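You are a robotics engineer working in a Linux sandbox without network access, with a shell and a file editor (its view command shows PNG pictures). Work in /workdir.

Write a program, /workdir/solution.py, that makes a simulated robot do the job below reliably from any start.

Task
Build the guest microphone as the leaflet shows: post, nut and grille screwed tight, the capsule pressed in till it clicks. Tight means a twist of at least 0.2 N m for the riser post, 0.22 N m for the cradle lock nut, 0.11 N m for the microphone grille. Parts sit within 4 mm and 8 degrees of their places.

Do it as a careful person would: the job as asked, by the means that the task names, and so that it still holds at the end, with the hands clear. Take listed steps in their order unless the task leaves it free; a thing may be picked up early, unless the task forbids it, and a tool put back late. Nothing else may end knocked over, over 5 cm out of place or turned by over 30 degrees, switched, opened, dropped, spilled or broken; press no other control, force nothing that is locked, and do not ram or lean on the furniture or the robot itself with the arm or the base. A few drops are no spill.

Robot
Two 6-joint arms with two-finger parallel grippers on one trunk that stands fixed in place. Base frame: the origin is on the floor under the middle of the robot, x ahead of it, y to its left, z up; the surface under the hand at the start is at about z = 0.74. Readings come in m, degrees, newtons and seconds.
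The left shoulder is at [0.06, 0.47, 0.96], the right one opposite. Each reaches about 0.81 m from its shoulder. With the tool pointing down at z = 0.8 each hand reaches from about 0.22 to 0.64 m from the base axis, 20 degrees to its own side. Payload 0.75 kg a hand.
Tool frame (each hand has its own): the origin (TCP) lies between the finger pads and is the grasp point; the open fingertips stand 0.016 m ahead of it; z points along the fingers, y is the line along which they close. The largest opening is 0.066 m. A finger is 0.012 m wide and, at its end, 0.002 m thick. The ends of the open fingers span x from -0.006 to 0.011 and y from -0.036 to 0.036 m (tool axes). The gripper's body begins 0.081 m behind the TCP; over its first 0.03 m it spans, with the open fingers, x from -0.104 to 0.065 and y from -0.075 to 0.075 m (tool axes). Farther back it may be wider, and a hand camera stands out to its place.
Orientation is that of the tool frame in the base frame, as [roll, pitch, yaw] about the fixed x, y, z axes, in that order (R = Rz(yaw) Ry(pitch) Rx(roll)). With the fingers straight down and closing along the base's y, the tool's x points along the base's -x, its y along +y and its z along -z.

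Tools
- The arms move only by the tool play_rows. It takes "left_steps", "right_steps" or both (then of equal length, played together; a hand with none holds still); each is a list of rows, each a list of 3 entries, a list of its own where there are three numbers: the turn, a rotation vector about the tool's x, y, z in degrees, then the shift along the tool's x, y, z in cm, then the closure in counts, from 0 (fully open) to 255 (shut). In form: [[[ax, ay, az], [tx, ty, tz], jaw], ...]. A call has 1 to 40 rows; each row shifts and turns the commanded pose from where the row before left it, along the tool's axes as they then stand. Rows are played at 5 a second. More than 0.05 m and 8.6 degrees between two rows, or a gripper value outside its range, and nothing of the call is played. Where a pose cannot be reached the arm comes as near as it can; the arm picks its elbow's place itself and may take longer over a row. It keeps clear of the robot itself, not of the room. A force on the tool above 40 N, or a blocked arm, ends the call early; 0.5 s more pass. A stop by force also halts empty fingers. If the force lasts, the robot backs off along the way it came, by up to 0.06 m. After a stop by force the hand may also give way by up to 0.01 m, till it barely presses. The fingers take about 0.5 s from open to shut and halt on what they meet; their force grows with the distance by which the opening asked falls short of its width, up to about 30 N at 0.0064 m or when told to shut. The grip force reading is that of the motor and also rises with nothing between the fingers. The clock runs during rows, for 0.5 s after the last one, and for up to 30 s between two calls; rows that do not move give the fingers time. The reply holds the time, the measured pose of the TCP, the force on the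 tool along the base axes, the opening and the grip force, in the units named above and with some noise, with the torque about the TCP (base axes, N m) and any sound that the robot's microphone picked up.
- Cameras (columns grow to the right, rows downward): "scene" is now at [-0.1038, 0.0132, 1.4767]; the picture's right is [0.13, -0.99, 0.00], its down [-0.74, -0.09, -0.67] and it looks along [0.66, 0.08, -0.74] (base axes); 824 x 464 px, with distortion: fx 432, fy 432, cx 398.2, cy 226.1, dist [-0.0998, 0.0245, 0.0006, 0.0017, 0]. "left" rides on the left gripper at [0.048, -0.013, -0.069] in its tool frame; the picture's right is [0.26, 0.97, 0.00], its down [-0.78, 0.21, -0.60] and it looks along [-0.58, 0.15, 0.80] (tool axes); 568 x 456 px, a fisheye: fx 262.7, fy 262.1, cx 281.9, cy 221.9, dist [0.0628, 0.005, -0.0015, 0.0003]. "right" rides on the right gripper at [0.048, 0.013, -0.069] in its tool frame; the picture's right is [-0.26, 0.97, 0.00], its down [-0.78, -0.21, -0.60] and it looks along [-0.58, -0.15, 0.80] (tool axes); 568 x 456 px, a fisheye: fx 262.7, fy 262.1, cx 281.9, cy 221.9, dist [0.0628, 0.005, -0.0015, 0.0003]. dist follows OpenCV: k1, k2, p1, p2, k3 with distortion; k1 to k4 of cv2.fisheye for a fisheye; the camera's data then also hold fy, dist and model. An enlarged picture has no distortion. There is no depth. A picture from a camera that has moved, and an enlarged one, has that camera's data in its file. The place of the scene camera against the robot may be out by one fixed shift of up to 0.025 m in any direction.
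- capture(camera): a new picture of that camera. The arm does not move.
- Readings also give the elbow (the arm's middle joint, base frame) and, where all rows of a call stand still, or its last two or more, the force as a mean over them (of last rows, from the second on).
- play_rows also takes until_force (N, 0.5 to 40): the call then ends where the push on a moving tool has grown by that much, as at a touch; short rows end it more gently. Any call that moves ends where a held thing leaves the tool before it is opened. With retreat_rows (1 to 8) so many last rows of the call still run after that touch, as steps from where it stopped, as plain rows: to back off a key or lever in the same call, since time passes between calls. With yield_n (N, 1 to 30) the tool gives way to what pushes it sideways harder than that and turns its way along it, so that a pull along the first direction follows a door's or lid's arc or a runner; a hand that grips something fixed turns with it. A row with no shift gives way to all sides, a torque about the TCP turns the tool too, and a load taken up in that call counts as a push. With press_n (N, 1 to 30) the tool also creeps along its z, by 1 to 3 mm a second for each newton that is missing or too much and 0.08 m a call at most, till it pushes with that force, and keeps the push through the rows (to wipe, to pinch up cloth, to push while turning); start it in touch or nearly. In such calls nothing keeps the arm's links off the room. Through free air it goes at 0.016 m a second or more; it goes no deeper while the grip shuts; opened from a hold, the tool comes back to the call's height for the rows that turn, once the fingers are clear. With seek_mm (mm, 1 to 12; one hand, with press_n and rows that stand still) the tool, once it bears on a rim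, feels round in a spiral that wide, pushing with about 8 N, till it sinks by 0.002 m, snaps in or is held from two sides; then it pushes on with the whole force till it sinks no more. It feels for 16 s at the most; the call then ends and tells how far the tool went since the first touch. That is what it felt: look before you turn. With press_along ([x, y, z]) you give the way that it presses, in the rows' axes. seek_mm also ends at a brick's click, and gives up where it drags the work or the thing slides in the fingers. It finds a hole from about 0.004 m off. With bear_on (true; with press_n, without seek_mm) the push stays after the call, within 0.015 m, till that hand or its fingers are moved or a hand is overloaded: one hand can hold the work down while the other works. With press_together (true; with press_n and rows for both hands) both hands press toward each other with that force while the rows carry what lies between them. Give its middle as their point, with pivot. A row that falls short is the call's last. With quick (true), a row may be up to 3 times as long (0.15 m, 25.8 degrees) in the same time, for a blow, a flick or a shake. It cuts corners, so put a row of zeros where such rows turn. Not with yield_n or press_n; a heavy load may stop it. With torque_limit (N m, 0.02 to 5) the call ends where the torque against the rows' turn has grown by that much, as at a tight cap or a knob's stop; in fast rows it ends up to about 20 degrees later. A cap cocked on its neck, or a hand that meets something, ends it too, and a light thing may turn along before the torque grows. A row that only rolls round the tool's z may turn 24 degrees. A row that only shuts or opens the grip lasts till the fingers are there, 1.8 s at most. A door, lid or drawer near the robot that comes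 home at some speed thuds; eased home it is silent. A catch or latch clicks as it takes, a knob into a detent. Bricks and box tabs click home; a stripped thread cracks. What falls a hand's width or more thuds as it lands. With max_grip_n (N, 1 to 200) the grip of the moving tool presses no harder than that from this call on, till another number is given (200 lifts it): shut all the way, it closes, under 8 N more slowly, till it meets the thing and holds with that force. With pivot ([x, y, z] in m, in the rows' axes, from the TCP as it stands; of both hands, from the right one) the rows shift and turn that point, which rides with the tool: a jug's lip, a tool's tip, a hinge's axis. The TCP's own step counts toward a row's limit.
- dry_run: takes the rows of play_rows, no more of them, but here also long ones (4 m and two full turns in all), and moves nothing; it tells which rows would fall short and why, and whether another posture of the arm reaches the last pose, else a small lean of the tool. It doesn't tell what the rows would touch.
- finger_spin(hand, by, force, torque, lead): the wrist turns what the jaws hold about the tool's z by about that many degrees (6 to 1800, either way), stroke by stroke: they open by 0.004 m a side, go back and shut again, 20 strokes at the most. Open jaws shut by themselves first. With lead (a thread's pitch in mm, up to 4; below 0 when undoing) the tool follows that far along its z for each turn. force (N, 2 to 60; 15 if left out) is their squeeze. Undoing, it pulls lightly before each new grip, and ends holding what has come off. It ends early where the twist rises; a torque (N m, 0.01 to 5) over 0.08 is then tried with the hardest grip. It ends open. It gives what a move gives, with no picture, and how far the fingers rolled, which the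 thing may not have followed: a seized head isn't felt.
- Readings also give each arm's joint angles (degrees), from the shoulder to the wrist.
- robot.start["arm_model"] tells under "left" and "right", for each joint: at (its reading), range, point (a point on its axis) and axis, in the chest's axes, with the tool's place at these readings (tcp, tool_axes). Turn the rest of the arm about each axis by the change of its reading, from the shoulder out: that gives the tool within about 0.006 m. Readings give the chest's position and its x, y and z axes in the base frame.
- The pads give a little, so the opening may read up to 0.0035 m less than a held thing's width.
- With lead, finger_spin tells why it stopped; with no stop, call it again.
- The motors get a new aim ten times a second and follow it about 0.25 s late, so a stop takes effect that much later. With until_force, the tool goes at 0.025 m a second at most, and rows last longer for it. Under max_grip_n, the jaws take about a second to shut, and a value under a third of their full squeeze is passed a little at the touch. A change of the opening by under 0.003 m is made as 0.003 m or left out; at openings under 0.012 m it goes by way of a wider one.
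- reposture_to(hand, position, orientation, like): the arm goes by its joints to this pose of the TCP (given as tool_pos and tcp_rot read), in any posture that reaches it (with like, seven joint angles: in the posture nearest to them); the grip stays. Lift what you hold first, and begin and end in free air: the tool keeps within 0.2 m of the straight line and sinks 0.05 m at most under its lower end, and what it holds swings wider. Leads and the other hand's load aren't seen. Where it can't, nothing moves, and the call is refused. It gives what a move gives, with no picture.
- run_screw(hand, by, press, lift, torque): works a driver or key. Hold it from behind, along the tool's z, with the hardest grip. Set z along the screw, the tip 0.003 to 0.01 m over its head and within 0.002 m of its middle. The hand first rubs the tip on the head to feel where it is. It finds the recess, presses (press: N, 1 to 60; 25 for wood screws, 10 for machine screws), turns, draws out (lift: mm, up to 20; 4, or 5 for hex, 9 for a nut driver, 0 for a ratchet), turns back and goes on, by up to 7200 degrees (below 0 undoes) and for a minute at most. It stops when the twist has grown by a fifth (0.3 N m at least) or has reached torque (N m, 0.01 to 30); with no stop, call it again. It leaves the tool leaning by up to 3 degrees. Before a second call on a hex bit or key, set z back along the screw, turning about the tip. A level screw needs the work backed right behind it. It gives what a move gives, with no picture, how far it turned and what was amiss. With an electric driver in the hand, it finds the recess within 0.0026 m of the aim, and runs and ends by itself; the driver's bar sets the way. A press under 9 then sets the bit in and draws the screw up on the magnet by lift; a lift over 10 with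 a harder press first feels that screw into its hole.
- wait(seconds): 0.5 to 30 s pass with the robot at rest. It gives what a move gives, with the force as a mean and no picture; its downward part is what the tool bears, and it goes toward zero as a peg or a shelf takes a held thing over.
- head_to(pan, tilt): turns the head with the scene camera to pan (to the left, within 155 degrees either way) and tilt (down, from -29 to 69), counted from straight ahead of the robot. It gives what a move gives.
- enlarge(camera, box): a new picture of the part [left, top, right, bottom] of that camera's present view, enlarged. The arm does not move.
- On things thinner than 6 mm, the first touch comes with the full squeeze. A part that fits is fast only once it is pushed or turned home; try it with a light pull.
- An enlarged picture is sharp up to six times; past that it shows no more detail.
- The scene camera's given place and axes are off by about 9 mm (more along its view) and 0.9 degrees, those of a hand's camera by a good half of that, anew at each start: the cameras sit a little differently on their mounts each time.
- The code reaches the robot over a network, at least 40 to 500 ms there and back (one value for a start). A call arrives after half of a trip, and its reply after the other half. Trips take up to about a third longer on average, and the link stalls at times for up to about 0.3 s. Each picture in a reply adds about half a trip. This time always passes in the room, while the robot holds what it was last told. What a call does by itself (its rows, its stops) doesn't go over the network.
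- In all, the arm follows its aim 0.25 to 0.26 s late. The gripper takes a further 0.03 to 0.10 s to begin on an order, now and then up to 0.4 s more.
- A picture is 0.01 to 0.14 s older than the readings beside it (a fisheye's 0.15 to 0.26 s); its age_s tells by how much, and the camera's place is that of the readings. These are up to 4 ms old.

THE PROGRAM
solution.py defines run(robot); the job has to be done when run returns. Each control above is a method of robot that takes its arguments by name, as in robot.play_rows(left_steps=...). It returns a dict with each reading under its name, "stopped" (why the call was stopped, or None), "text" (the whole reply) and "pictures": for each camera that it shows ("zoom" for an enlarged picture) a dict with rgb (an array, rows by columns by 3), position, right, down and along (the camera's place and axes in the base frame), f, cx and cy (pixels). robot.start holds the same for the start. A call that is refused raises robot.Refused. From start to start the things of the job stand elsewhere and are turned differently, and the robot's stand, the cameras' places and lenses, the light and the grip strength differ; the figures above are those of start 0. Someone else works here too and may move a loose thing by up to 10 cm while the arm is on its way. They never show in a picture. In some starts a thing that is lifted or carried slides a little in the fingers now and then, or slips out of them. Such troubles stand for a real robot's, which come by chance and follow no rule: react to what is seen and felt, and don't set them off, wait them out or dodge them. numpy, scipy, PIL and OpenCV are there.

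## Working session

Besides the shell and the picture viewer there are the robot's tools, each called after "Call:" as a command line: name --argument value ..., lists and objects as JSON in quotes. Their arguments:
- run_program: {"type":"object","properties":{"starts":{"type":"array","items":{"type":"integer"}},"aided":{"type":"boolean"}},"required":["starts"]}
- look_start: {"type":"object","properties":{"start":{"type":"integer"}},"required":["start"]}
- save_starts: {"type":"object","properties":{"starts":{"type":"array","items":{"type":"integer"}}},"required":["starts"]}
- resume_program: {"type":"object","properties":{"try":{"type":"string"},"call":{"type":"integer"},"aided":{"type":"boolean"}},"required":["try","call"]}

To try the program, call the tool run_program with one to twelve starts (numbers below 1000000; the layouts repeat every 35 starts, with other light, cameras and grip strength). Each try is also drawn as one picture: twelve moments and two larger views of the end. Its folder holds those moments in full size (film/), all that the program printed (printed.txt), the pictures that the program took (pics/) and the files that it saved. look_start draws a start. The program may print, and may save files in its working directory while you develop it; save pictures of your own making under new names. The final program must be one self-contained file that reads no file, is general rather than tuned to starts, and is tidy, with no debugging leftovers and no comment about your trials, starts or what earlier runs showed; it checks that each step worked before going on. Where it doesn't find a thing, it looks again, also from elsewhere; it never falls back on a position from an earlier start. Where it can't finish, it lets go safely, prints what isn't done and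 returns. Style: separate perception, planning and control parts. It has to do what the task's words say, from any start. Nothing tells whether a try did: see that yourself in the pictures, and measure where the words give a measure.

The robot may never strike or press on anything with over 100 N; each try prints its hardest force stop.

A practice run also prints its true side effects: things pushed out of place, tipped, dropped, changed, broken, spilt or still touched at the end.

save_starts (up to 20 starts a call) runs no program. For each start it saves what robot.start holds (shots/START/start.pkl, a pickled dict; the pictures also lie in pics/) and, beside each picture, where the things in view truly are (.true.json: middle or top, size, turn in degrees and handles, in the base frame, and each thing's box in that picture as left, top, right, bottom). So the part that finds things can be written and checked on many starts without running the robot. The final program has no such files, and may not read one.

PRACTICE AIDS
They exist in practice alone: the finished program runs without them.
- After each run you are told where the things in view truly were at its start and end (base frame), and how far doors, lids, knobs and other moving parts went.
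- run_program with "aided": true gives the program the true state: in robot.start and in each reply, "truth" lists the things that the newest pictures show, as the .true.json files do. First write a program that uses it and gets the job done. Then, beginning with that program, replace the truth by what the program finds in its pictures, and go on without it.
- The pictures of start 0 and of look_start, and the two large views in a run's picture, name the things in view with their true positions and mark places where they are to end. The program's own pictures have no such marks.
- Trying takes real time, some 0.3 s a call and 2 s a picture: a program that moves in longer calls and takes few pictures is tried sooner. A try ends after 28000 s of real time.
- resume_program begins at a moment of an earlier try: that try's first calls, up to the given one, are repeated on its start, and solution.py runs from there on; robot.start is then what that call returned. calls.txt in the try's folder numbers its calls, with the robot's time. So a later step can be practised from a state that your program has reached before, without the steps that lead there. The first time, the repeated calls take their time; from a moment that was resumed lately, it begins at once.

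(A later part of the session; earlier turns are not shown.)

```bash
cd /workdir; ls; cat solution.py; wc -l dev/src/*.py
```

```text
dev
pics
runs
shots
solution.py
start0
import sys; sys.path.insert(0,'/workdir/dev')
from hx import *
def run(robot):
    job,fresh=begin(robot,1)
    M.print=lambda *a:(p('>>',*a),print(*a))
    if not fresh:
        job.prepare=lambda:job.link.call('wait',seconds=.5)
        b0=job.build; job.build=lambda n: n in job.world.built or b0(n)
    try:
        try: job.assemble()
        except Trouble as t: p('GIVE UP',t)
        job.stand_down()
    except Exception: p(traceback.format_exc()[-900:])
    p('END t',G['R'].last['time_s'],'cpu',round(time.process_time()),tru('foot',*PARTS))
    21 dev/src/a_head.py
   293 dev/src/b_geometry.py
   346 dev/src/c_models.py
   238 dev/src/d_vision.py
    96 dev/src/e_calibration.py
   104 dev/src/f_finder.py
   160 dev/src/g_sight.py
    88 dev/src/h_paths.py
   154 dev/src/i_grasps.py
   125 dev/src/j_postures.py
   224 dev/src/k_arm.py
   280 dev/src/l_skills.py
   252 dev/src/m_fitter.py
   123 dev/src/n_job.py
  2504 total
```

```bash
cd /workdir; cat dev/src/n_job.py
```

```text
# =============================================================================
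# The job
# =============================================================================

PATIENCE = 6000
CRADLE_LEAD = 1.5


class Job(Fitter):
    """Builds the parts in one after the other, and checks each before it goes on."""

    locked = False

    def persist(self, step, attempts):
        """Repeats a step till it tells that it is done, and sorts things out after each trouble."""
        last = None
        for _ in range(attempts):
            if self.link.time > PATIENCE:
                raise Trouble("the job takes too long")
            try:
                if last:
                    self.recover()
                last = None
                if step():
                    return
            except Trouble as trouble:
                print(f"Trying again: {trouble}.")
                last = trouble
        raise last or Trouble("a part does not get to its place")

    def recover(self):
        for arm in self.arms.values():
            self.release(arm)
        self.review()

    def build(self, name):
        """Takes a part one step further. Tells whether it is built in."""
        for needed in ("foot", name):
            if needed not in self.world:
                self.find(needed)
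        if not self.world.engaged(name):
            self.move(name, lambda: self.world.seat(name))
            return False
        self.world[name].ride(self.world[PARTS[name].base])
        special = {"post": self.screw_post, "nut": self.screw_nut, "capsule": self.click_home, "grille": self.screw_grille}
        special.get(name, self.press_home)(name)
        self.world.build_in(name)
        return True

    def screw_post(self, name):
        self.run_down(name, 0.7 * MM)
        self.tighten(name, FIRM, 4)

    def screw_nut(self, name):
        """Locks the cradle the right way round. If the post yields and takes it along, the nut is undone again."""
        self.run_down(name, 0.7 * MM)
        for _ in range(3):
            if self.locked:
                self.unlock_cradle()
            self.swivel("cradle", CRADLE_LEAD, 1.7)
            self.tighten(name, TIGHT, 2)
            self.locked = True
            self.check(self.arms["left"], "cradle")
            if abs(self.world.misfit("cradle")[3]) < 4:
                return
        raise Trouble("the cradle does not stay the right way round")

    def unlock_cradle(self):
        grasp, _ = self.take_to_swivel("cradle", 0, range(50, 91, 5))
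        grasp.arm.steadying = True
        self.loosen("nut")
        self.locked = False
        self.let_go(grasp.arm, grasp.opening)

    def screw_grille(self, name):
        holder = self.hold_barrel()
        self.run_down(name, 0.5 * MM)
        self.wring(name)
        self.let_go(holder, TAIL_GRIP.width + 12 * MM)

    def secure_nut(self):
        """Tightens the nut once more, and the post through it, as work on the cradle's end may have eased them."""
        self.tighten("nut", TIGHT, 2)
        return True

    def square_flag(self):
        """Turns the flag back, which the barrel has taken along while the grille was screwed on."""
        for arm in self.arms.values():
            self.stand_by(arm)
        self.check(self.arms["right"], "flag")
        self.swivel("flag", within=2.5)
        return True

    def assemble(self):
        self.prepare()
        for name in PARTS:
            self.persist(lambda: self.build(name), 14)
            if name == "grille":
                self.persist(self.secure_nut, 3)
                self.persist(self.square_flag, 4)

    def stand_down(self):
        """Lets go and takes both hands away from the work."""
        for arm in self.arms.values() if self.world else ():
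            try:
                self.release(arm)
                arm.open(rest=0)
                self.travel(arm, park_joints(arm))
            except Trouble as trouble:
                print(f"The {arm.hand} arm stays where it is: {trouble}.")


def run(robot):
    job = Job(robot)
    try:
        job.assemble()
    except Trouble as trouble:
        print(f"Giving up: {trouble}.")
    job.stand_down()
    undone = [name for name in PARTS if not job.world or name not in job.world.built]
    print(f"Not built in: {', '.join(undone)}." if undone else "The microphone is built.")
```

```bash
cd /workdir; cat dev/src/m_fitter.py
```

```text
# =============================================================================
# Control: screwing, swivelling and pressing
# =============================================================================

HIGH_LEANS, LOW_LEANS = (35, 40, 45, 30, 50, 55, 60, 65), (50, 45, 55, 40, 60)


class Fitter(Mover):
    """Works on parts that already stand on the microphone."""

    def on_axis(self, name, height):
        return apply(self.world.seat(name), height * UP)

    def height(self, name):
        return self.world.misfit(name)[1]

    def measure(self, arm, name):
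        """Measures a part that stands on its thread."""
        best = self.sight.examine(arm, self.world[name], spread([0.5, 0.5, 1.5], [1, 1, 0.01]), spread([1, 1, 3], 2))
        if name in self.world.built:
            self.world[name].offset = self.world.nominal(self.world[name])
        elif best < 0.52 or self.world.sunken(name):
            self.check(arm, name, level=0.52)
        if not self.world.engaged(name):
            raise Trouble(f"the {name} does not stand straight on its thread")

    def take_orbit(self, name, grip, spare, span):
        """Brings a hand round a threaded part, at the start of the orbit on which it best turns it."""
        points = [self.on_axis(name, grip.heights[0] + above) for above in (max(self.height(name), 0), 0)]
        leans = LOW_LEANS if grip is TIGHT_GRIPS["post"] else HIGH_LEANS
        orbit = plan_orbit(self.rooms(name, "washer").values(), points, grip.width + spare, leans, span)
        self.stand_by(self.other(orbit.arm))
        self.approach(orbit.arm, orbit.pose(points[0], orbit.first), orbit.opening)
        self.measure(orbit.arm, name)
        pose = orbit.pose(self.on_axis(name, grip.heights[0] + max(self.height(name), 0)), orbit.first)
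        for share in (0.3, 0):
            orbit.arm.glide(shifted(nudged(pose, share * twist_between(pose, orbit.arm.pose)), 2 * MM * UP), learn=0.7)
        return orbit

    def take_hold(self, orbit, point, heading, force, tries=3):
        orbit.arm.settle(orbit.pose(point, heading), 1.2 * MM, 1.3 * MM, GRIP_POINT, tries)
        orbit.arm.shut(force)

    def go_back(self, orbit, point, start, end):
        """Lets go at one heading, and takes the open hand round to another."""
        orbit.arm.relax()
        orbit.arm.open(orbit.opening)
        orbit.arm.follow(orbit.arc(point, start, end), learn=0.7, rest=2)

    def run_down(self, name, rest):
        """Turns a part down its thread with long, light strokes, till it stands rest above its seat.

        The first strokes bear down harder, as the part is loose till the thread has caught.
        """
        if self.height(name) < rest + 0.3 * MM:
            return
        grip, idle = SPIN_GRIPS[name], 0
        orbit = self.take_orbit(name, grip, 10 * MM, 100)
        gain = PITCH * orbit.span / 360
        while self.height(name) > rest + 0.5 * gain:
            before = self.height(name)
            loose = before > PARTS[name].stop - 1.1 * MM
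            strokes = int(np.clip((before - rest) / gain, 1, 2 if loose else 5))
            for stroke in range(strokes):
                point = self.on_axis(name, grip.heights[0] + before - stroke * gain)
                self.take_hold(orbit, point, orbit.first, LIGHT, 6 if loose else 3)
                orbit.arm.follow(orbit.arc(point, orbit.first, orbit.last), 0.8, learn=0, push=4 if loose else 1)
                self.go_back(orbit, point, orbit.last, orbit.first)
            self.measure(orbit.arm, name)
            idle = idle + strokes if before - self.height(name) < 0.3 * strokes * gain else 0
            if idle > 9 or idle > 1 and self.height(name) < rest + MM:
                break
        self.let_go(orbit.arm, orbit.opening)
        if self.height(name) > rest + MM:
            raise Trouble(f"the {name} does not go down its thread")

    def tighten(self, name, force, times):
        """Turns a part by its flats till it has stood still, and forced the fingers open, some times in a row.

        The squeeze on the flats limits the twist to about one and a half times what is asked for.
        """
        grip, stalls, lift = TIGHT_GRIPS[name], 0, 0.0
        orbit = self.take_orbit(name, grip, 7.5 * MM, 60)
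        arm, heading = orbit.arm, orbit.first
        for _ in range(12 + 2 * times):
            point = self.on_axis(name, grip.heights[0] + lift)
            self.take_hold(orbit, point, heading, force)
            if arm.gap < grip.width - 3 * MM or lift > 3.5 * MM:
                raise Trouble(f"the fingers have not closed on the {name}")
            if arm.gap > grip.width + 3 * MM:
                lift, end = lift + MM, heading
            else:
                end, forced, carried = self.tug(orbit, point, heading, 2 if name == "post" else 0)
                stalls, heading = 0 if carried else stalls + forced, orbit.square_to(end + 16 * forced)
            if stalls == times:
                self.let_go(arm, orbit.opening)
                return
            self.go_back(orbit, point + lift * UP, end, heading)
            self.measure(arm, name)
        raise Trouble(f"the {name} does not come tight")

    def tug(self, orbit, point, heading, push):
        """One stroke in small steps, which ends where the fingers are forced off the flats.

        Returns the heading at its end, whether they were, and whether the part has gone along for a good way.
        """
        arm, gaps = orbit.arm, [orbit.arm.gap]
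        for start, heading in orbit.steps(heading):
            arm.follow(orbit.arc(point, start, heading), 0.5, learn=0, push=push)
            gaps.append(arm.gap)
            if abs(gaps[-1] - gaps[-2]) > 2 * MM:
                return heading, False, False
            if gaps[-1] > min(gaps) + 0.7 * MM:
                break
        return heading, gaps[-1] > min(gaps) + 0.7 * MM, sum(gap < min(gaps) + 0.4 * MM for gap in gaps) > 5

    def loosen(self, name):
        """Undoes a tight part by about a quarter of a turn."""
        grip = TIGHT_GRIPS[name]
        orbit = self.take_orbit(name, grip, 7.5 * MM, 60)
        point = self.on_axis(name, grip.heights[0])
        for _ in range(2):
            self.go_back(orbit, point, orbit.first, orbit.last)
            self.take_hold(orbit, point, orbit.last, FIRM)
            orbit.arm.follow(orbit.arc(point, orbit.last, orbit.first), 0.4, learn=0)
        self.let_go(orbit.arm, orbit.opening)

    def wring(self, name):
        """Turns a round part on in small steps against the other hand, till both have felt a tight thread."""
        grip = TIGHT_GRIPS[name]
        orbit = self.take_orbit(name, grip, 10 * MM, 70)
        arm, holder = orbit.arm, self.other(orbit.arm)
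        for _ in range(10):
            point, felt = self.on_axis(name, grip.heights[0]), []
            idle = holder.torque(point)
            self.take_hold(orbit, point, orbit.first, SNUG)
            for start, end in orbit.steps(orbit.first):
                arm.follow(orbit.arc(point, start, end), 0.5, learn=0, push=2)
                felt.append(min(idle - holder.torque(point), arm.twist(point) + 0.05))
                if felt[-1] > 0.19 or sum(twist > 0.145 for twist in felt) > 2:
                    self.let_go(arm, orbit.opening)
                    return
            self.go_back(orbit, point, orbit.last, orbit.first)
            self.measure(arm, name)
        raise Trouble(f"the {name} does not come tight")

    def hold_barrel(self):
        """Takes the barrel by its tail, so that it cannot turn along. Returns the arm that holds it."""
        barrel, tail, opening = self.world["barrel"], TAIL_GRIP.heights[0] * UP, TAIL_GRIP.width + 12 * MM
        planned = apply(barrel.pose, tail)
        arm, pose = plan_hold(self.rooms("barrel").values(), planned, opening)
        self.stand_by(self.other(arm))
        self.approach(arm, pose, opening)
        self.sight.examine(arm, barrel, self.world.play()[barrel], spread(1, 1))
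        self.close_in(arm, shifted(pose, apply(barrel.pose, tail) - planned))
        arm.shut()
        if abs(arm.gap - TAIL_GRIP.width) > 3.5 * MM:
            raise Trouble("the fingers have not closed on the barrel")
        arm.steadying = True
        return arm

    def take_to_swivel(self, name, turn, leans=LEANS):
        """Closes a hand on a part that is built in, to turn it by an angle or a share of it. Returns both."""
        body = self.world[name]
        kinds = [kind for kind in grasp_kinds(SWIVEL_GRIPS[name], False) if kind[2] in leans]
        start = Stand(self.rooms(), name, body.pose, 0.02)
        for limit in (50, 30, 15):
            turn = np.clip(turn, -limit, limit)
            end = Stand(self.rooms(name), name, turned(body.pose, rot_z(turn), body.place), 0.02, final=True)
            grasp, _ = cheapest_move(start, end, kinds) or (None, None)
            if grasp:
                self.stand_by(self.other(grasp.arm))
                self.approach(grasp.arm, body.pose @ grasp.pose, grasp.opening)
                self.check(grasp.arm, name)
                self.close_in(grasp.arm, body.pose @ grasp.pose)
                grasp.arm.shut(LIGHT)
                return grasp, limit
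        raise Trouble(f"no grasp to turn the {name} by is free")

    def swivel(self, name, lead=0.0, within=2.0):
        """Turns a part about its axis till it faces the way it should, or lead short of that."""
        body = self.world[name]
        for _ in range(9):
            if abs(lead - self.world.misfit(name)[3]) < within:
                return
            grasp, limit = self.take_to_swivel(name, lead - self.world.misfit(name)[3])
            arm, turn = grasp.arm, np.clip(lead - self.world.misfit(name)[3], -limit, limit)
            angles = np.linspace(0, turn + np.sign(turn) * 0.7, int(abs(turn) / 5) + 2)[1:]
            arm.follow([arm.model.joints(turned(arm.pose, rot_z(angle), body.place)) for angle in angles], 0.2, 0, 2)
            self.let_go(arm, grasp.opening)
            body.pose = turned(body.pose, rot_z(turn), body.place)
            self.check(arm, name)
        if abs(lead - self.world.misfit(name)[3]) > 4:
            raise Trouble(f"the {name} does not turn to its place")

    def close_in(self, arm, pose):
        """Slides the open hand in to a pose."""
        arm.glide(nudged(pose, 0.2 * twist_between(pose, arm.pose)), learn=0.7)
        arm.settle(pose, 0.8 * MM, 1.2 * MM, GRIP_POINT, 5)

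    def press_home(self, name):
        """Presses a part down that has stuck on its way: where it stands highest, or else on both sides."""
        body, (radius, top) = self.world[name], PARTS[name].rim
        for _ in range(7):
            if self.world.seated(name) or not self.world.engaged(name):
                break
            cocked = self.world.misfit(name)[2] > 5.5
            spot = top * UP + cocked * radius * unit(body.pose[2, :3] * [1, 1, 0])
            self.press(name, spot, 0 if cocked else max(2 * radius - 2 * MM, 0), self.on_axis(name, top)[2])
        if not self.world.seated(name):
            raise Trouble(f"the {name} does not go down to its seat")

    def click_home(self, name):
        """Presses a part into its catch. Without the click, only its height can show that it is in."""
        for _ in range(3):
            clicked = self.press(name, PARTS[name].rim[1] * UP, 0)
            if self.world.seated(name) and (clicked or self.height(name) < 0.45 * PARTS[name].stop):
                return
        raise Trouble(f"the {name} does not click in")

    def press(self, name, spot, gap, level=0.0):
        """Presses ever harder about a spot of a part, with the fingertips a gap apart, till they are down to a level.

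        It ends early at a click, and tells whether there was one.
        """
        body = self.world[name]
        arm, pose = plan_press(self.rooms(name).values(), apply(body.pose, spot), gap)
        self.stand_by(self.other(arm))
        arm.open(gap, rest=0)
        self.travel(arm, arm.model.joints(shifted(pose, HOVER * UP)))
        self.check(arm, name)
        pose = shifted(pose, apply(body.pose, spot) - apply(pose, FINGERTIP))
        arm.glide(shifted(pose, 0.012 * UP), learn=0.7)
        arm.settle(shifted(pose, 4 * MM * UP), 0.8 * MM, 1.5 * MM, FINGERTIP, 5)
        self.link.sounds.clear()
        correction, force = np.zeros(3), 1.0
        for _ in range(24):
            before = apply(arm.pose, FINGERTIP)
            arm.glide(shifted(pose, correction + min(arm.miss(pose, FINGERTIP)[1], 0) * UP), learn=0, push=force, rest=2)
            tip = apply(arm.pose, FINGERTIP)
            if self.link.heard("snap", "click") or tip[2] < level - 0.3 * MM or force > 31:
                break
            correction += 0.4 * (apply(pose, FINGERTIP) - tip) * [1, 1, 0]
            force += 2.5 if before[2] - tip[2] < 0.8 * MM else 1
        arm.relax()
        arm.glide(shifted(pose, HOVER * UP), learn=0.5, rest=2)
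        arm.open()
        before, body.pose = body.pose, self.world.on_seat(name)
        self.check(arm, name, [before])
        return self.link.heard("snap", "click")
```

```bash
cd /workdir; cat dev/src/l_skills.py; cat dev/hx.py
```

```text
# =============================================================================
# Control: looking about, and moving parts
# =============================================================================

class Mover:
    """Finds parts and moves them with either arm, while the other one watches."""

    def __init__(self, robot):
        self.link = Link(robot)
        self.arms, self.sight, self.tried = self.link.arms, Sight(self.link), set()

    @property
    def world(self):
        return self.sight.world

    def missing(self):
        return [name for name in TINTS if name not in self.world]

    def other(self, arm):
        return next(each for each in self.arms.values() if each is not arm)

    def room(self, arm, *left_out, watched=False):
        """An arm's obstacles, with the other arm as it stands or as it will stand when it watches."""
        other = self.other(arm)
        things = [body for body in self.world.others(*left_out) if body is not arm.held]
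        joints = watch_joints(other, self.world) if watched and not other.steadying else None
        return Room(self.world, arm, things + other.bodies(joints))

    def rooms(self, *left_out):
        return {hand: self.room(arm, *left_out, watched=True) for hand, arm in self.arms.items() if not arm.steadying}

    def travel(self, arm, joints):
        if abs(arm.joints - joints).max() > 3:
            load = Body("load", arm.held.shape, arm.in_hand) if arm.held else None
            arm.follow(self.room(arm).route(arm.joints, joints, arm.opening, load), rest=2)
        else:
            arm.follow([joints], learn=0.7, rest=2)

    def stand_by(self, arm):
        joints = watch_joints(arm, self.world)
        if abs(arm.joints - joints).max() > 4 and not arm.steadying:
            arm.open(rest=0)
            self.travel(arm, joints)
            self.sight.locate(arm)

    def approach(self, arm, pose, opening, *left_out):
        """Brings the open hand to the pose from which it slides straight in to a grasp."""
        arm.open(opening, rest=0)
        self.travel(arm, arm.model.joints(way_out(self.room(arm, *left_out), pose, opening)))

    def let_go(self, arm, opening):
        arm.relax()
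        arm.open(opening)
        arm.drop()
        arm.steadying = False
        arm.glide(way_out(self.room(arm), arm.pose, opening), rest=2, learn=0.5)

    def prepare(self):
        """Finds the board and what lies on it, and how the hands and their cameras truly stand."""
        for arm in self.arms.values():
            arm.follow([park_joints(arm)])
        self.link.call("head_to", pan=0, tilt=50)
        self.link.call("wait", seconds=0.5)
        views = self.sight.find_board()
        for level in (SURE, LIKELY):
            self.sight.survey(self.missing(), views, level)
        views = []
        for arm in self.arms.values():
            for index, joints in enumerate(vantages(arm)):
                self.travel(arm, joints)
                if index == 0 and self.sight.find_camera(arm) < LIKELY:
                    raise Trouble(f"the {arm.hand} camera does not make out the fingers")
                views.append(self.sight.locate(arm))
            if len(arm.model.sightings) < 4:
                raise Trouble(f"the {arm.hand} camera does not make out the board")
            self.travel(arm, park_joints(arm))
        self.sight.survey(self.missing(), list(filter(None, views)), SURE)

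    def find(self, name):
        """Looks for a thing at its seat, from where the hands are, from the head, and then from all over the board."""
        if name in self.tried and self.find_at_seat(name):
            return
        for views in self.lookouts():
            self.sight.survey([name], views, LIKELY if views[0].mount is self.sight.overview.mount else 0.56)
            if name in self.world:
                return
        raise Trouble(f"the {name} is not found")

    def find_at_seat(self, name):
        for arm in self.arms.values():
            self.stand_by(arm)
        self.world.put(name, self.world.seat(name))
        heights = [self.world.on_seat(name, share * PARTS[name].guide) for share in (0.5, 1)]
        best = self.sight.examine(self.arms["left"], self.world[name], spread(2, 3), spread([4, 4, 6], 9), True, heights)
        if best < 0.56 or self.world.sunken(name):
            self.world.forget(name)
        return name in self.world

    def lookouts(self):
        views = list(filter(None, map(self.sight.locate, self.arms.values())))
        if views:
            yield views
        for arm in self.arms.values():
            self.travel(arm, park_joints(arm))
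        yield self.sight.halves()
        for arm in self.arms.values():
            arm.open(rest=0)
            for joints in vantages(arm):
                if self.room(arm).clearance(joints, FULL_GAP) > 0.02:
                    self.travel(arm, joints)
                    yield from ([view] for view in [self.sight.locate(arm)] if view)
            self.travel(arm, park_joints(arm))

    def lift_for(self, name):
        """How far a part has to be lifted to be clear of all else."""
        if PARTS[name].base in self.world and self.world.misfit(name)[0] < 0.02:
            return max(PARTS[name].clear - self.world.misfit(name)[1] + 0.012, 0.02)
        return HOVER

    def move(self, name, goal):
        """Takes a part to its seat, or, if no one grasp serves for that, a step nearer to it."""
        rooms = self.rooms(name)
        start = Stand(self.rooms(), name, self.world[name].pose, self.lift_for(name))
        seat = Stand(rooms, name, goal(), PARTS[name].clear + 0.012, final=True)
        grasps = plan_move(start, [seat], side_stands(self.world, rooms, name))
        if grasps is None:
            raise Trouble(f"no grasp of the {name} is free")
        taken, placed = grasps
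        arm = taken.arm
        try:
            if not self.grasp(taken):
                return
            arm.glide(shifted(arm.pose, start.rise * UP), learn=0.5)
            self.insert(placed, goal) if placed.stand.final else self.set_down(placed)
        except Trouble as trouble:
            taken.shun()
            if arm.held and not isinstance(trouble, Slip):
                self.put_back(taken)
            raise
        self.let_go(arm, placed.opening)
        elsewhere = [self.world[name].pose]
        if placed.stand.final:
            self.world[name].pose = self.world.on_seat(name, PARTS[name].stop)
        self.check(arm, name, elsewhere)

    def check(self, arm, name, elsewhere=(), level=0.42):
        """Measures a part anew. It counts as lost if it is not seen about where it should be."""
        body = self.world[name]
        flat = body.middle[2] < FOOT_Z + 0.04 and not self.world.over_foot(body.middle) and \
            abs(self.world.outside(body.middle)) > body.shape.radius
        if name in self.world.built:
            best = self.sight.examine(arm, body, self.world.play()[body], SWIVEL)
        elif flat and apply(body.pose, body.shape.corners)[:, 2].min() < BOARD_Z + 4 * MM:
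            rest_on_ground(self.world, body, body.middle + UP)
            best = self.sight.examine(arm, body, spread([3, 3, 0.3], [2, 2, 4]), spread([9, 9, 0.3], [2, 2, 8]), False)
        else:
            best = self.sight.examine(arm, body, spread(2, 3), spread([4, 4, 6], 9), elsewhere=elsewhere)
        if best < level or self.world.sunken(name):
            self.world.forget(name)
            raise Trouble(f"the {name} is not where it was thought to be")

    def grasp(self, grasp):
        """Closes a hand on a part. Tells whether it has, or has found the part too far off for this grasp."""
        arm, grip, body = grasp.arm, grasp.grip, self.world[grasp.stand.name]
        self.stand_by(self.other(arm))
        arm.open(grasp.opening, rest=0)
        planned = grasp.stand.pose @ grasp.pose
        self.travel(arm, arm.model.joints(shifted(planned, grasp.stand.rise * UP)))
        self.check(arm, body.name)
        pose = body.pose @ grasp.pose
        off = twist_between(planned, pose)
        if np.linalg.norm(off[:3]) > 0.015 or np.linalg.norm(off[3:]) > 12 or self.world.engaged(body.name):
            return False
        if not reachable(arm, pose, 0.012) or self.room(arm).clearance(arm.model.joints(pose), grasp.opening, MM) < 0:
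            return False
        arm.glide(shifted(pose, max(grasp.stand.rise - 0.01, 0.015) * UP), learn=0.8)
        arm.glide(shifted(pose, 6 * MM * UP), learn=0.6)
        arm.glide(shifted(pose, 1.5 * MM * UP), learn=0.4)
        if not arm.settle(shifted(pose, 0.4 * MM * UP), 1.2 * MM, 1.2 * MM, GRIP_POINT, 4) and \
                max(np.abs(arm.miss(pose, GRIP_POINT))) > 3 * MM:
            raise Trouble(f"the fingers do not get round the {body.name}")
        if grip.pinch:
            arm.open(grip.width - grip.pinch, 4)
        else:
            arm.shut()
            if not -4.5 * MM < arm.gap - grip.width < 2.5 * MM:
                raise Trouble(f"the fingers have not closed on the {body.name}")
        across = (apply(body.pose, apply(grasp.pose, GRIP_POINT)) - apply(arm.pose, GRIP_POINT)) @ arm.pose[:3, 1]
        body.pose = shifted(body.pose, -across * arm.pose[:3, 1])
        arm.take(body)
        return True

    def check_load(self, arm):
        """Measures how a part lies in the hand."""
        body, frame = arm.held, arm.pose @ make_pose(GRIP_POINT)
        near, wide = (spread_about(frame, body.place, deviation)
                      for deviation in (spread([2, 0.7, 2], [1.5, 3, 1.5]), spread([4, 0.7, 4], [2, 9, 2])))
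        if self.sight.examine(arm, body, near, wide) < 0.5:
            raise Trouble(f"the {body.name} is not seen in the hand")

    def reach_over(self, placed, goal, height):
        """Brings the load to a height over a goal, and returns the hand pose that sets it on the goal."""
        arm = placed.arm
        for _ in range(2):
            before = aligned(arm, goal() @ placed.pose, goal())
            self.travel(arm, arm.model.joints(shifted(before, (height + 0.024) * UP)))
            arm.glide(shifted(before, (height + 9 * MM) * UP), learn=0.7, rest=2)
            self.check_load(arm)
            pose = aligned(arm, goal() @ placed.pose, goal())
            joints = arm.model.joints(pose)
            if joint_margin(joints) < -2 or self.room(arm).clearance(joints, arm.gap, MM) < -2 * MM:
                raise Trouble(f"the {arm.held.name} has shifted too far in the hand")
            if np.linalg.norm(twist_between(before, pose)[:3]) < 6 * MM:
                break
        return pose

    def set_down(self, placed):
        """Sets the load down at a stand."""
        self.touch_down(placed.arm, self.reach_over(placed, lambda: placed.stand.pose, 0.01))

    def put_back(self, taken):
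        """Sets the load down where it was taken from, as it now lies in the hand."""
        arm, pose = taken.arm, taken.stand.pose @ taken.pose
        lows = [apply(part, arm.held.shape.corners)[:, 2].min() for part in (taken.stand.pose, pose @ arm.in_hand)]
        pose = shifted(pose, max(lows[0] - lows[1], 0) * UP)
        if self.world.misfit(taken.stand.name)[0] < 0.02:
            arm.glide(shifted(arm.pose, self.lift_for(taken.stand.name) * UP), learn=0)
        self.travel(arm, arm.model.joints(shifted(pose, taken.stand.rise * UP)))
        self.touch_down(arm, pose)
        self.let_go(arm, taken.opening)

    def touch_down(self, arm, pose):
        arm.settle(shifted(pose, 7 * MM * UP), 1.5 * MM, 2 * MM, GRIP_POINT, 3)
        arm.lower(pose, 6 * MM, -2 * MM, 2.7 * MM, GRIP_POINT)

    def insert(self, placed, goal):
        """Lowers the load to its seat, or to the thread or the catch that holds it up."""
        arm, name = placed.arm, placed.stand.name
        part = PARTS[name]
        self.tried.add(name)
        top, inside = part.guide + 2.5 * MM, part.guide - 7.5 * MM
        for _ in range(4):
            pose = self.reach_over(placed, goal, part.clear)
            point = arm.in_hand[:3, 3]
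            if part.guide < part.clear:
                arm.settle(shifted(pose, (part.clear + 3 * MM) * UP), MM, 1.5 * MM, point, 4)
            if part.slides:
                arm.settle(shifted(pose, (part.guide + 2 * MM) * UP), 0.6 * MM, 1.2 * MM, point, 12)
                return
            for _ in range(2):
                arm.settle(shifted(pose, top * UP), 0.5 * MM, 1.3 * MM, point)
                arm.lower(pose, top, inside, 2.5 * MM, point)
                if arm.feel(pose, part.guide, point) < part.guide - 3.5 * MM:
                    if arm.lower(pose, inside, min(part.stop, inside), 6 * MM, point) < part.stop + 6 * MM:
                        arm.lower(pose, part.stop, part.stop - 3 * MM, 3 * MM, point)
                    return
                arm.glide(shifted(pose, (top + 3 * MM) * UP), learn=0)
            arm.glide(shifted(pose, (part.clear + 8 * MM) * UP), learn=0)
        raise Trouble(f"the {name} does not go in")

    def release(self, arm):
        """Lets go of whatever a hand holds, as low as there is room for, and backs off from what it is near."""
        room = self.room(arm)
        if arm.held:
            load, pose = Body("load", arm.held.shape, arm.in_hand), arm.pose
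            while joint_margin(joints := arm.model.joints(shifted(pose, -4 * MM * UP))) > 0 and \
                    room.clearance(joints, arm.gap, MM, load) > 0:
                pose = shifted(pose, -4 * MM * UP)
            arm.glide(pose, learn=0)
        if arm.held or arm.steadying or room.clearance(arm.joints, arm.gap) < 0.015:
            self.let_go(arm, min(arm.gap + 0.012, FULL_GAP))

    def review(self):
        """Looks over the board from the head, and anew for whatever is no longer where it was."""
        for arm in self.arms.values():
            arm.open(rest=0)
            self.travel(arm, park_joints(arm))
        self.sight.recheck(self.sight.halves())
"""dev harness: logging proxy, checkpoints, overlays"""
import sys,os,glob,pickle,time,io,numpy as np,cv2,traceback,functools
os.environ['OPENBLAS_NUM_THREADS']='1'
import dv
from dv import M,SHORT,draw,grid
sys.modules['M']=M
globals().update({k:v for k,v in M.__dict__.items() if not k.startswith('__')})
np.set_printoptions(precision=2,suppress=True,linewidth=220)
F=None; DEPTH=[0]; G={}; K=[0]
def p(*a):
    global F
    if F is None: F=open('dbg.txt','w')
    print(' '*DEPTH[0]+' '.join(str(x) for x in a),file=F,flush=True)
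def extra(r): return [l for l in r['text'].split('\n') if l and not l.startswith(('time_s','left_','right_','chest','head pan','left joints','right joints','truth','stops so far'))]
class Proxy:
    def __init__(s,robot): s.robot=robot; s.start=robot.start; s.Refused=robot.Refused; s.n=0; s.last=robot.start; s.truth={}; s.note(robot.start); G['R']=s
    def note(s,r):
        for t in r.get('truth') or []:
            if t['name'] in SHORT: s.truth[SHORT[t['name']]]=t
        if 'time_s' in r: s.last=r
    def __getattr__(s,n):
        def f(**k):
            r=getattr(s.robot,n)(**k); s.n+=1; s.note(r); s.r=r
            if n not in('capture','enlarge','head_to') and extra(r): p('#',s.n,n,extra(r))
            return r
        return f
def tables(): return {'shape':M.SHAPES}
class Pk(pickle.Pickler):
    def persistent_id(s,o):
        if isinstance(o,Proxy): return ('robot',)
        if isinstance(o,M.Shape):
            for n,v in M.SHAPES.items():
                if v is o: return ('shape',n)
def checkpoint(job,label,light=False):
    R=G['R']; r=R.wait(seconds=0.5); hidden={k:job.__dict__.pop(k) for k in ('prepare','build') if k in job.__dict__}
    for v in [job.sight.overview,*job.sight.wholes.values()]: v.edge_maps={}
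    with open(f'ck_{R.n}_{r["time_s"]:.1f}.pkl','wb') as f: Pk(f).dump((R.n,r['left_tool_pos'],r['right_tool_pos'],job))
    job.__dict__.update(hidden)
    p('== checkpoint',label,'call',R.n,'t',r['time_s'])
def restore(R):
    t=R.start['time_s']
    if t<1: return None
    class U(pickle.Unpickler):
        def persistent_load(s,i): return R if i[0]=='robot' else M.SHAPES[i[1]]
    c=[]
    for f in glob.glob('/workdir/runs/*/ck_*.pkl'):
        if int(f.split('/')[3][:3])>31 and abs(float(f[:-4].split('_')[-1])-t)<30:
            n,l,r,state=U(open(f,'rb')).load(); d=np.linalg.norm(np.r_[l,r]-np.r_[R.start['left_tool_pos'],R.start['right_tool_pos']])
            c.append((d*1e4+abs(float(f[:-4].split('_')[-1])-t)/10,f,n,state))
    if not c: return None
    d,f,R.n,state=min(c,key=lambda c:c[0]); p('restored',f,round(d,1)); G['job']=state
    for a in state.arms.values(): a.__dict__.setdefault('failures',M.Counter()); a.__dict__.setdefault('steadying',False)
    if not hasattr(state,'link'):
        L=state.link=state.sight.link=M.Link.__new__(M.Link); L.robot,L.sounds,L.arms=R,[],state.arms
        for a in L.arms.values(): a.link=L
    return state
def shot(name,views,bodies,blockers=(),scale=1):
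    K[0]+=1; cv2.imwrite(f'o{K[0]:03d}_{name}.jpg',grid([draw(v,bodies,blockers,scale) for v in views],len(views)),[1,85]); return f'o{K[0]:03d}'
def mm(v): return np.round(np.asarray(v)*1e3,1)
def tw(a,b): return np.round(M.twist_between(a,b)*[1e3,1e3,1e3,1,1,1],1)
def terr(n):
    """estimate minus truth"""
    R,W=G['R'],G['job'].world
    if n not in R.truth or n not in W or 'board' not in R.truth: return ''
    t=R.truth[n]; off=(W['board'].place-np.array(R.truth['board']['centre']))*[1,1,0]; b=W[n]
    return f"err {np.round((b.middle-off-t['centre'])*1e3).astype(int)} tilt {angle_between(b.axis,UP):.0f}/{t['tilt']} yaw {t['yaw']:.0f}"
def tru(*names):
    T=G['R'].truth
    return ' '.join(f"{n}:{np.round((np.array(T[n]['centre'])-(np.array(T['foot']['centre'])*[1,1,0]+[0,0,.75])*(n!='foot'))*1e3).astype(int)}y{T[n]['yaw']:.0f}t{T[n]['tilt']}" for n in names if n in T)
def yaws(*names):
    T=G['R'].truth
    return ('%d,%d '%tuple(np.round(np.array(T['foot']['centre'][:2])*1e3)) if 'foot' in T else '')+' '.join(f"{n[0]}{T[n]['yaw']:.0f}" for n in names if n in T)
def mis(n):
    W=G['job'].world
    if n not in PARTS or PARTS[n].base not in W or n not in W: return ''
    m=W.misfit(n); return f'misfit s{m[0]*1e3:.1f} h{m[1]*1e3:.1f} t{m[2]:.1f} y{m[3]:.1f}' if m[0]<.03 else ''
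def brief(x):
    if isinstance(x,M.Arm): return x.hand
    if isinstance(x,M.Body): return x.name
    if isinstance(x,M.Grasp): return f'<{x.arm.hand} {x.stand.name} final={x.stand.final} lean {angle_between((x.stand.pose@x.pose)[:3,2],-UP):.0f} cam {(x.stand.pose@x.pose)[2,0]:.1f} h{mm(apply(x.pose,GRIP_POINT))[2]} c{x.cost:.1f} {x.arm.model.joints(x.stand.pose@x.pose).round().astype(int)}>'
    if isinstance(x,M.Orbit): return f'<orbit {x.arm.hand} lean {x.lean} {x.first:.0f}..{x.last:.0f}>'
    if isinstance(x,(str,bool,np.bool_,int)) or x is None: return str(x)
    if isinstance(x,float): return f'{x:.4g}'
    if isinstance(x,tuple): return ' '.join(map(brief,x))
    return ''
def trace(cls,name,after=None,before=True):
    get=lambda: getattr(cls,name); f=get()
    @functools.wraps(f)
    def g(*a,**k):
        t=time.process_time()
        if before: p(name,*filter(None,map(brief,a[(cls is not M and not isinstance(a[0],M.Arm)):])),f'[{G["R"].n} t{G["R"].last["time_s"]:.0f}]')
        DEPTH[0]+=1
        try: r=f(*a,**k)
        except M.Trouble as e: 
            if not getattr(e,'seen',0): p('!!',type(e).__name__,e); e.seen=1
            raise
        finally: DEPTH[0]-=1
        if after:
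            s=after(r,*a,**k)
            if s: p((' -> ' if before else name+' ')+s+(f' cpu{time.process_time()-t:.0f}' if time.process_time()-t>3 else ''))
        return r
    setattr(cls,name,g)
VIEWS=[]
def install(level=1):
    fit0=M.fit
    def fit1(views,*a,**k): VIEWS[:]=views; return fit0(views,*a,**k)
    M.fit=fit1
    up0=M.Arm.update
    def up1(s,keep_load=False):
        if keep_load and 'pending' not in G:
            S=G['job'].sight; G['pending']=[draw(v,S.world.others('board')+[b for a in S.arms.values() for b in a.bodies()[:2]],S.blockers(),1) for v in VIEWS]
        if keep_load: G.setdefault('eye',[]).append(f'{s.hand[0]}{np.abs(tw(s.eye.pose,s.model.pose(s.joints)@s.model.camera)).reshape(2,3).max(1)}')
        return up0(s,keep_load)
    M.Arm.update=up1
    def ex(r,S,arm,body,*a,**k):
        K[0]+=1; cv2.imwrite(f'o{K[0]:03d}_{body.name}.jpg',grid(G.pop('pending'),2),[1,85]); eye=G.pop('eye')
        return f'o{K[0]:03d} {body.name} {r:.2f} {terr(body.name)} {mis(body.name)}'+(f' eye {eye}' if level>1 else '')
    trace(M.Sight,'examine',ex,False)
    q0=M.quality
    def q1(*a): G['q']=q0(*a); return G['q']
    M.quality=q1
    def loc(r,S,arm):
        if r is None or level>2: return f"{arm.hand} {G['q']:.2f} "+shot('loc',VIEWS,S.world.others()+arm.bodies()[:2],S.blockers())
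        return f"{arm.hand} {G['q']:.2f} {tw(r.mount.pose,arm.eye.pose)}" if level>1 else None
    trace(M.Sight,'locate',loc,False)
    trace(M.Sight,'find_camera',lambda r,S,a:f'{r:.2f} {mm(a.model.camera[:3,3])}',False)
    trace(M.Sight,'seek',lambda r,S,views,body,*a: body.name,False)
    trace(M.Sight,'survey',lambda r,S,names,*a: ' '.join(n+(' missing' if n not in S.world else '' if level<2 else ' '+terr(n)) for n in names) or None,False)
    trace(M,'plan_move',lambda r,*a: brief(r),False)
    trace(M,'plan_orbit',lambda r,*a: brief(r),False)
    for n in ('find','move','recover','run_down','tighten','swivel','press','set_down','insert','put_back','hold_barrel','review','loosen','find_at_seat'): trace(M.Job,n)
    trace(M.Job,'grasp',lambda r,J,g: f'{r} gap {g.arm.gap*1e3:.1f} sq {g.arm.squeeze}',False)
    trace(M.Arm,'lower',lambda r,a,pose,h0,h1,st,pt: f'{h0*1e3:.1f}..{h1*1e3:.1f} got {r*1e3:.1f} s{a.miss(pose,pt)[0]*1e3:.1f} F{a.force[2]:.0f}' if h0-h1>.0035 else None,False)
    if level>1:
        trace(M.Arm,'settle',lambda r,a,pose,*x,**k: f'{r} {tw(pose,a.pose)}' if not r or level>2 else None,False)
    fo0=M.Arm.follow
    def fo(a,path,*x,**k):
        j0,b0=a.joints.copy(),a.bias.copy(); fo0(a,path,*x,**k)
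        with open('follow.txt','a') as f: print(int(a.hand=='left'),int(a.held is not None),int(k.get('push',0)),*np.round(np.r_[j0,path[-1],a.aim,a.side,b0,a.joints,a.force,a.moment],3),file=f)
    M.Arm.follow=fo
    press0=M.Job.press
    def press(J,name,*x):
        g0=M.Arm.glide; log=[]
        def g(a,pose,*y,**k):
            g0(a,pose,*y,**k)
            if 'push' in k: log.append(f'{mm(apply(a.pose,FINGERTIP)-J.world.seat(name)[:3,3])}F{a.force[2]:.0f}'.replace('  ',' '))
        M.Arm.glide=g
        try: return press0(J,name,*x)
        finally: M.Arm.glide=g0; p('pressed',*log,tru('foot',name))
    M.Job.press=press
    tug0=M.Job.tug
    def tug(J,orbit,point,heading,push):
        a=orbit.arm; f0=a.follow; log=[f'{heading:.0f}:',f'{a.gap*1e3:.1f}']
        def f(*x,**k):
            f0(*x,**k); log.append(f'{a.gap*1e3:.1f}/{a.twist(point)*100:.0f}')
        a.follow=f; r=None
        try: r=tug0(J,orbit,point,heading,push)
        finally: del a.follow; p('tug',*log,r and 'F'*int(r[1])+'C'*int(r[2]),f'h{(apply(a.pose,GRIP_POINT)-point)[2]*1e3:.1f}',yaws('foot','post','cradle','nut'))
        return r
    M.Job.tug=tug
    wring0=M.Job.wring
    def wring(J,name):
        log=[]; t0=M.Arm.twist
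        def t(a,point):
            r=t0(a,point); log.append(f'{r*100:.0f}/{-J.other(a).torque(point)*100:.0f}'); return r
        M.Arm.twist=t; p('wring',yaws('foot','post','cradle','nut','barrel','grille'))
        try: wring0(J,name)
        finally: M.Arm.twist=t0; p('wrung',*log,yaws('foot','post','cradle','nut','barrel','grille'))
    M.Job.wring=wring
    bi0=M.World.build_in
    def bi(W,n):
        p('**',n,mis(n),tru('foot',n)); bi0(W,n); checkpoint(G['job'],n,True)
    M.World.build_in=bi
    fe0=M.Arm.feel
    def fe(a,pose,rim,pt):
        h0=a.miss(pose,pt)[1]; n0=G['R'].n; r=fe0(a,pose,rim,pt)
        if G['R'].n>n0: p(f'feel {h0*1e3:.1f} -> {r*1e3:.1f} in {G["R"].n-n0} F{a.force}',tru('foot',a.held.name))
        return r
    M.Arm.feel=fe
def begin(robot,level=1):
    R=Proxy(robot); install(level); job=restore(R)
    if job is None: job=G['job']=M.Job(R); return job,True
    return job,False
```

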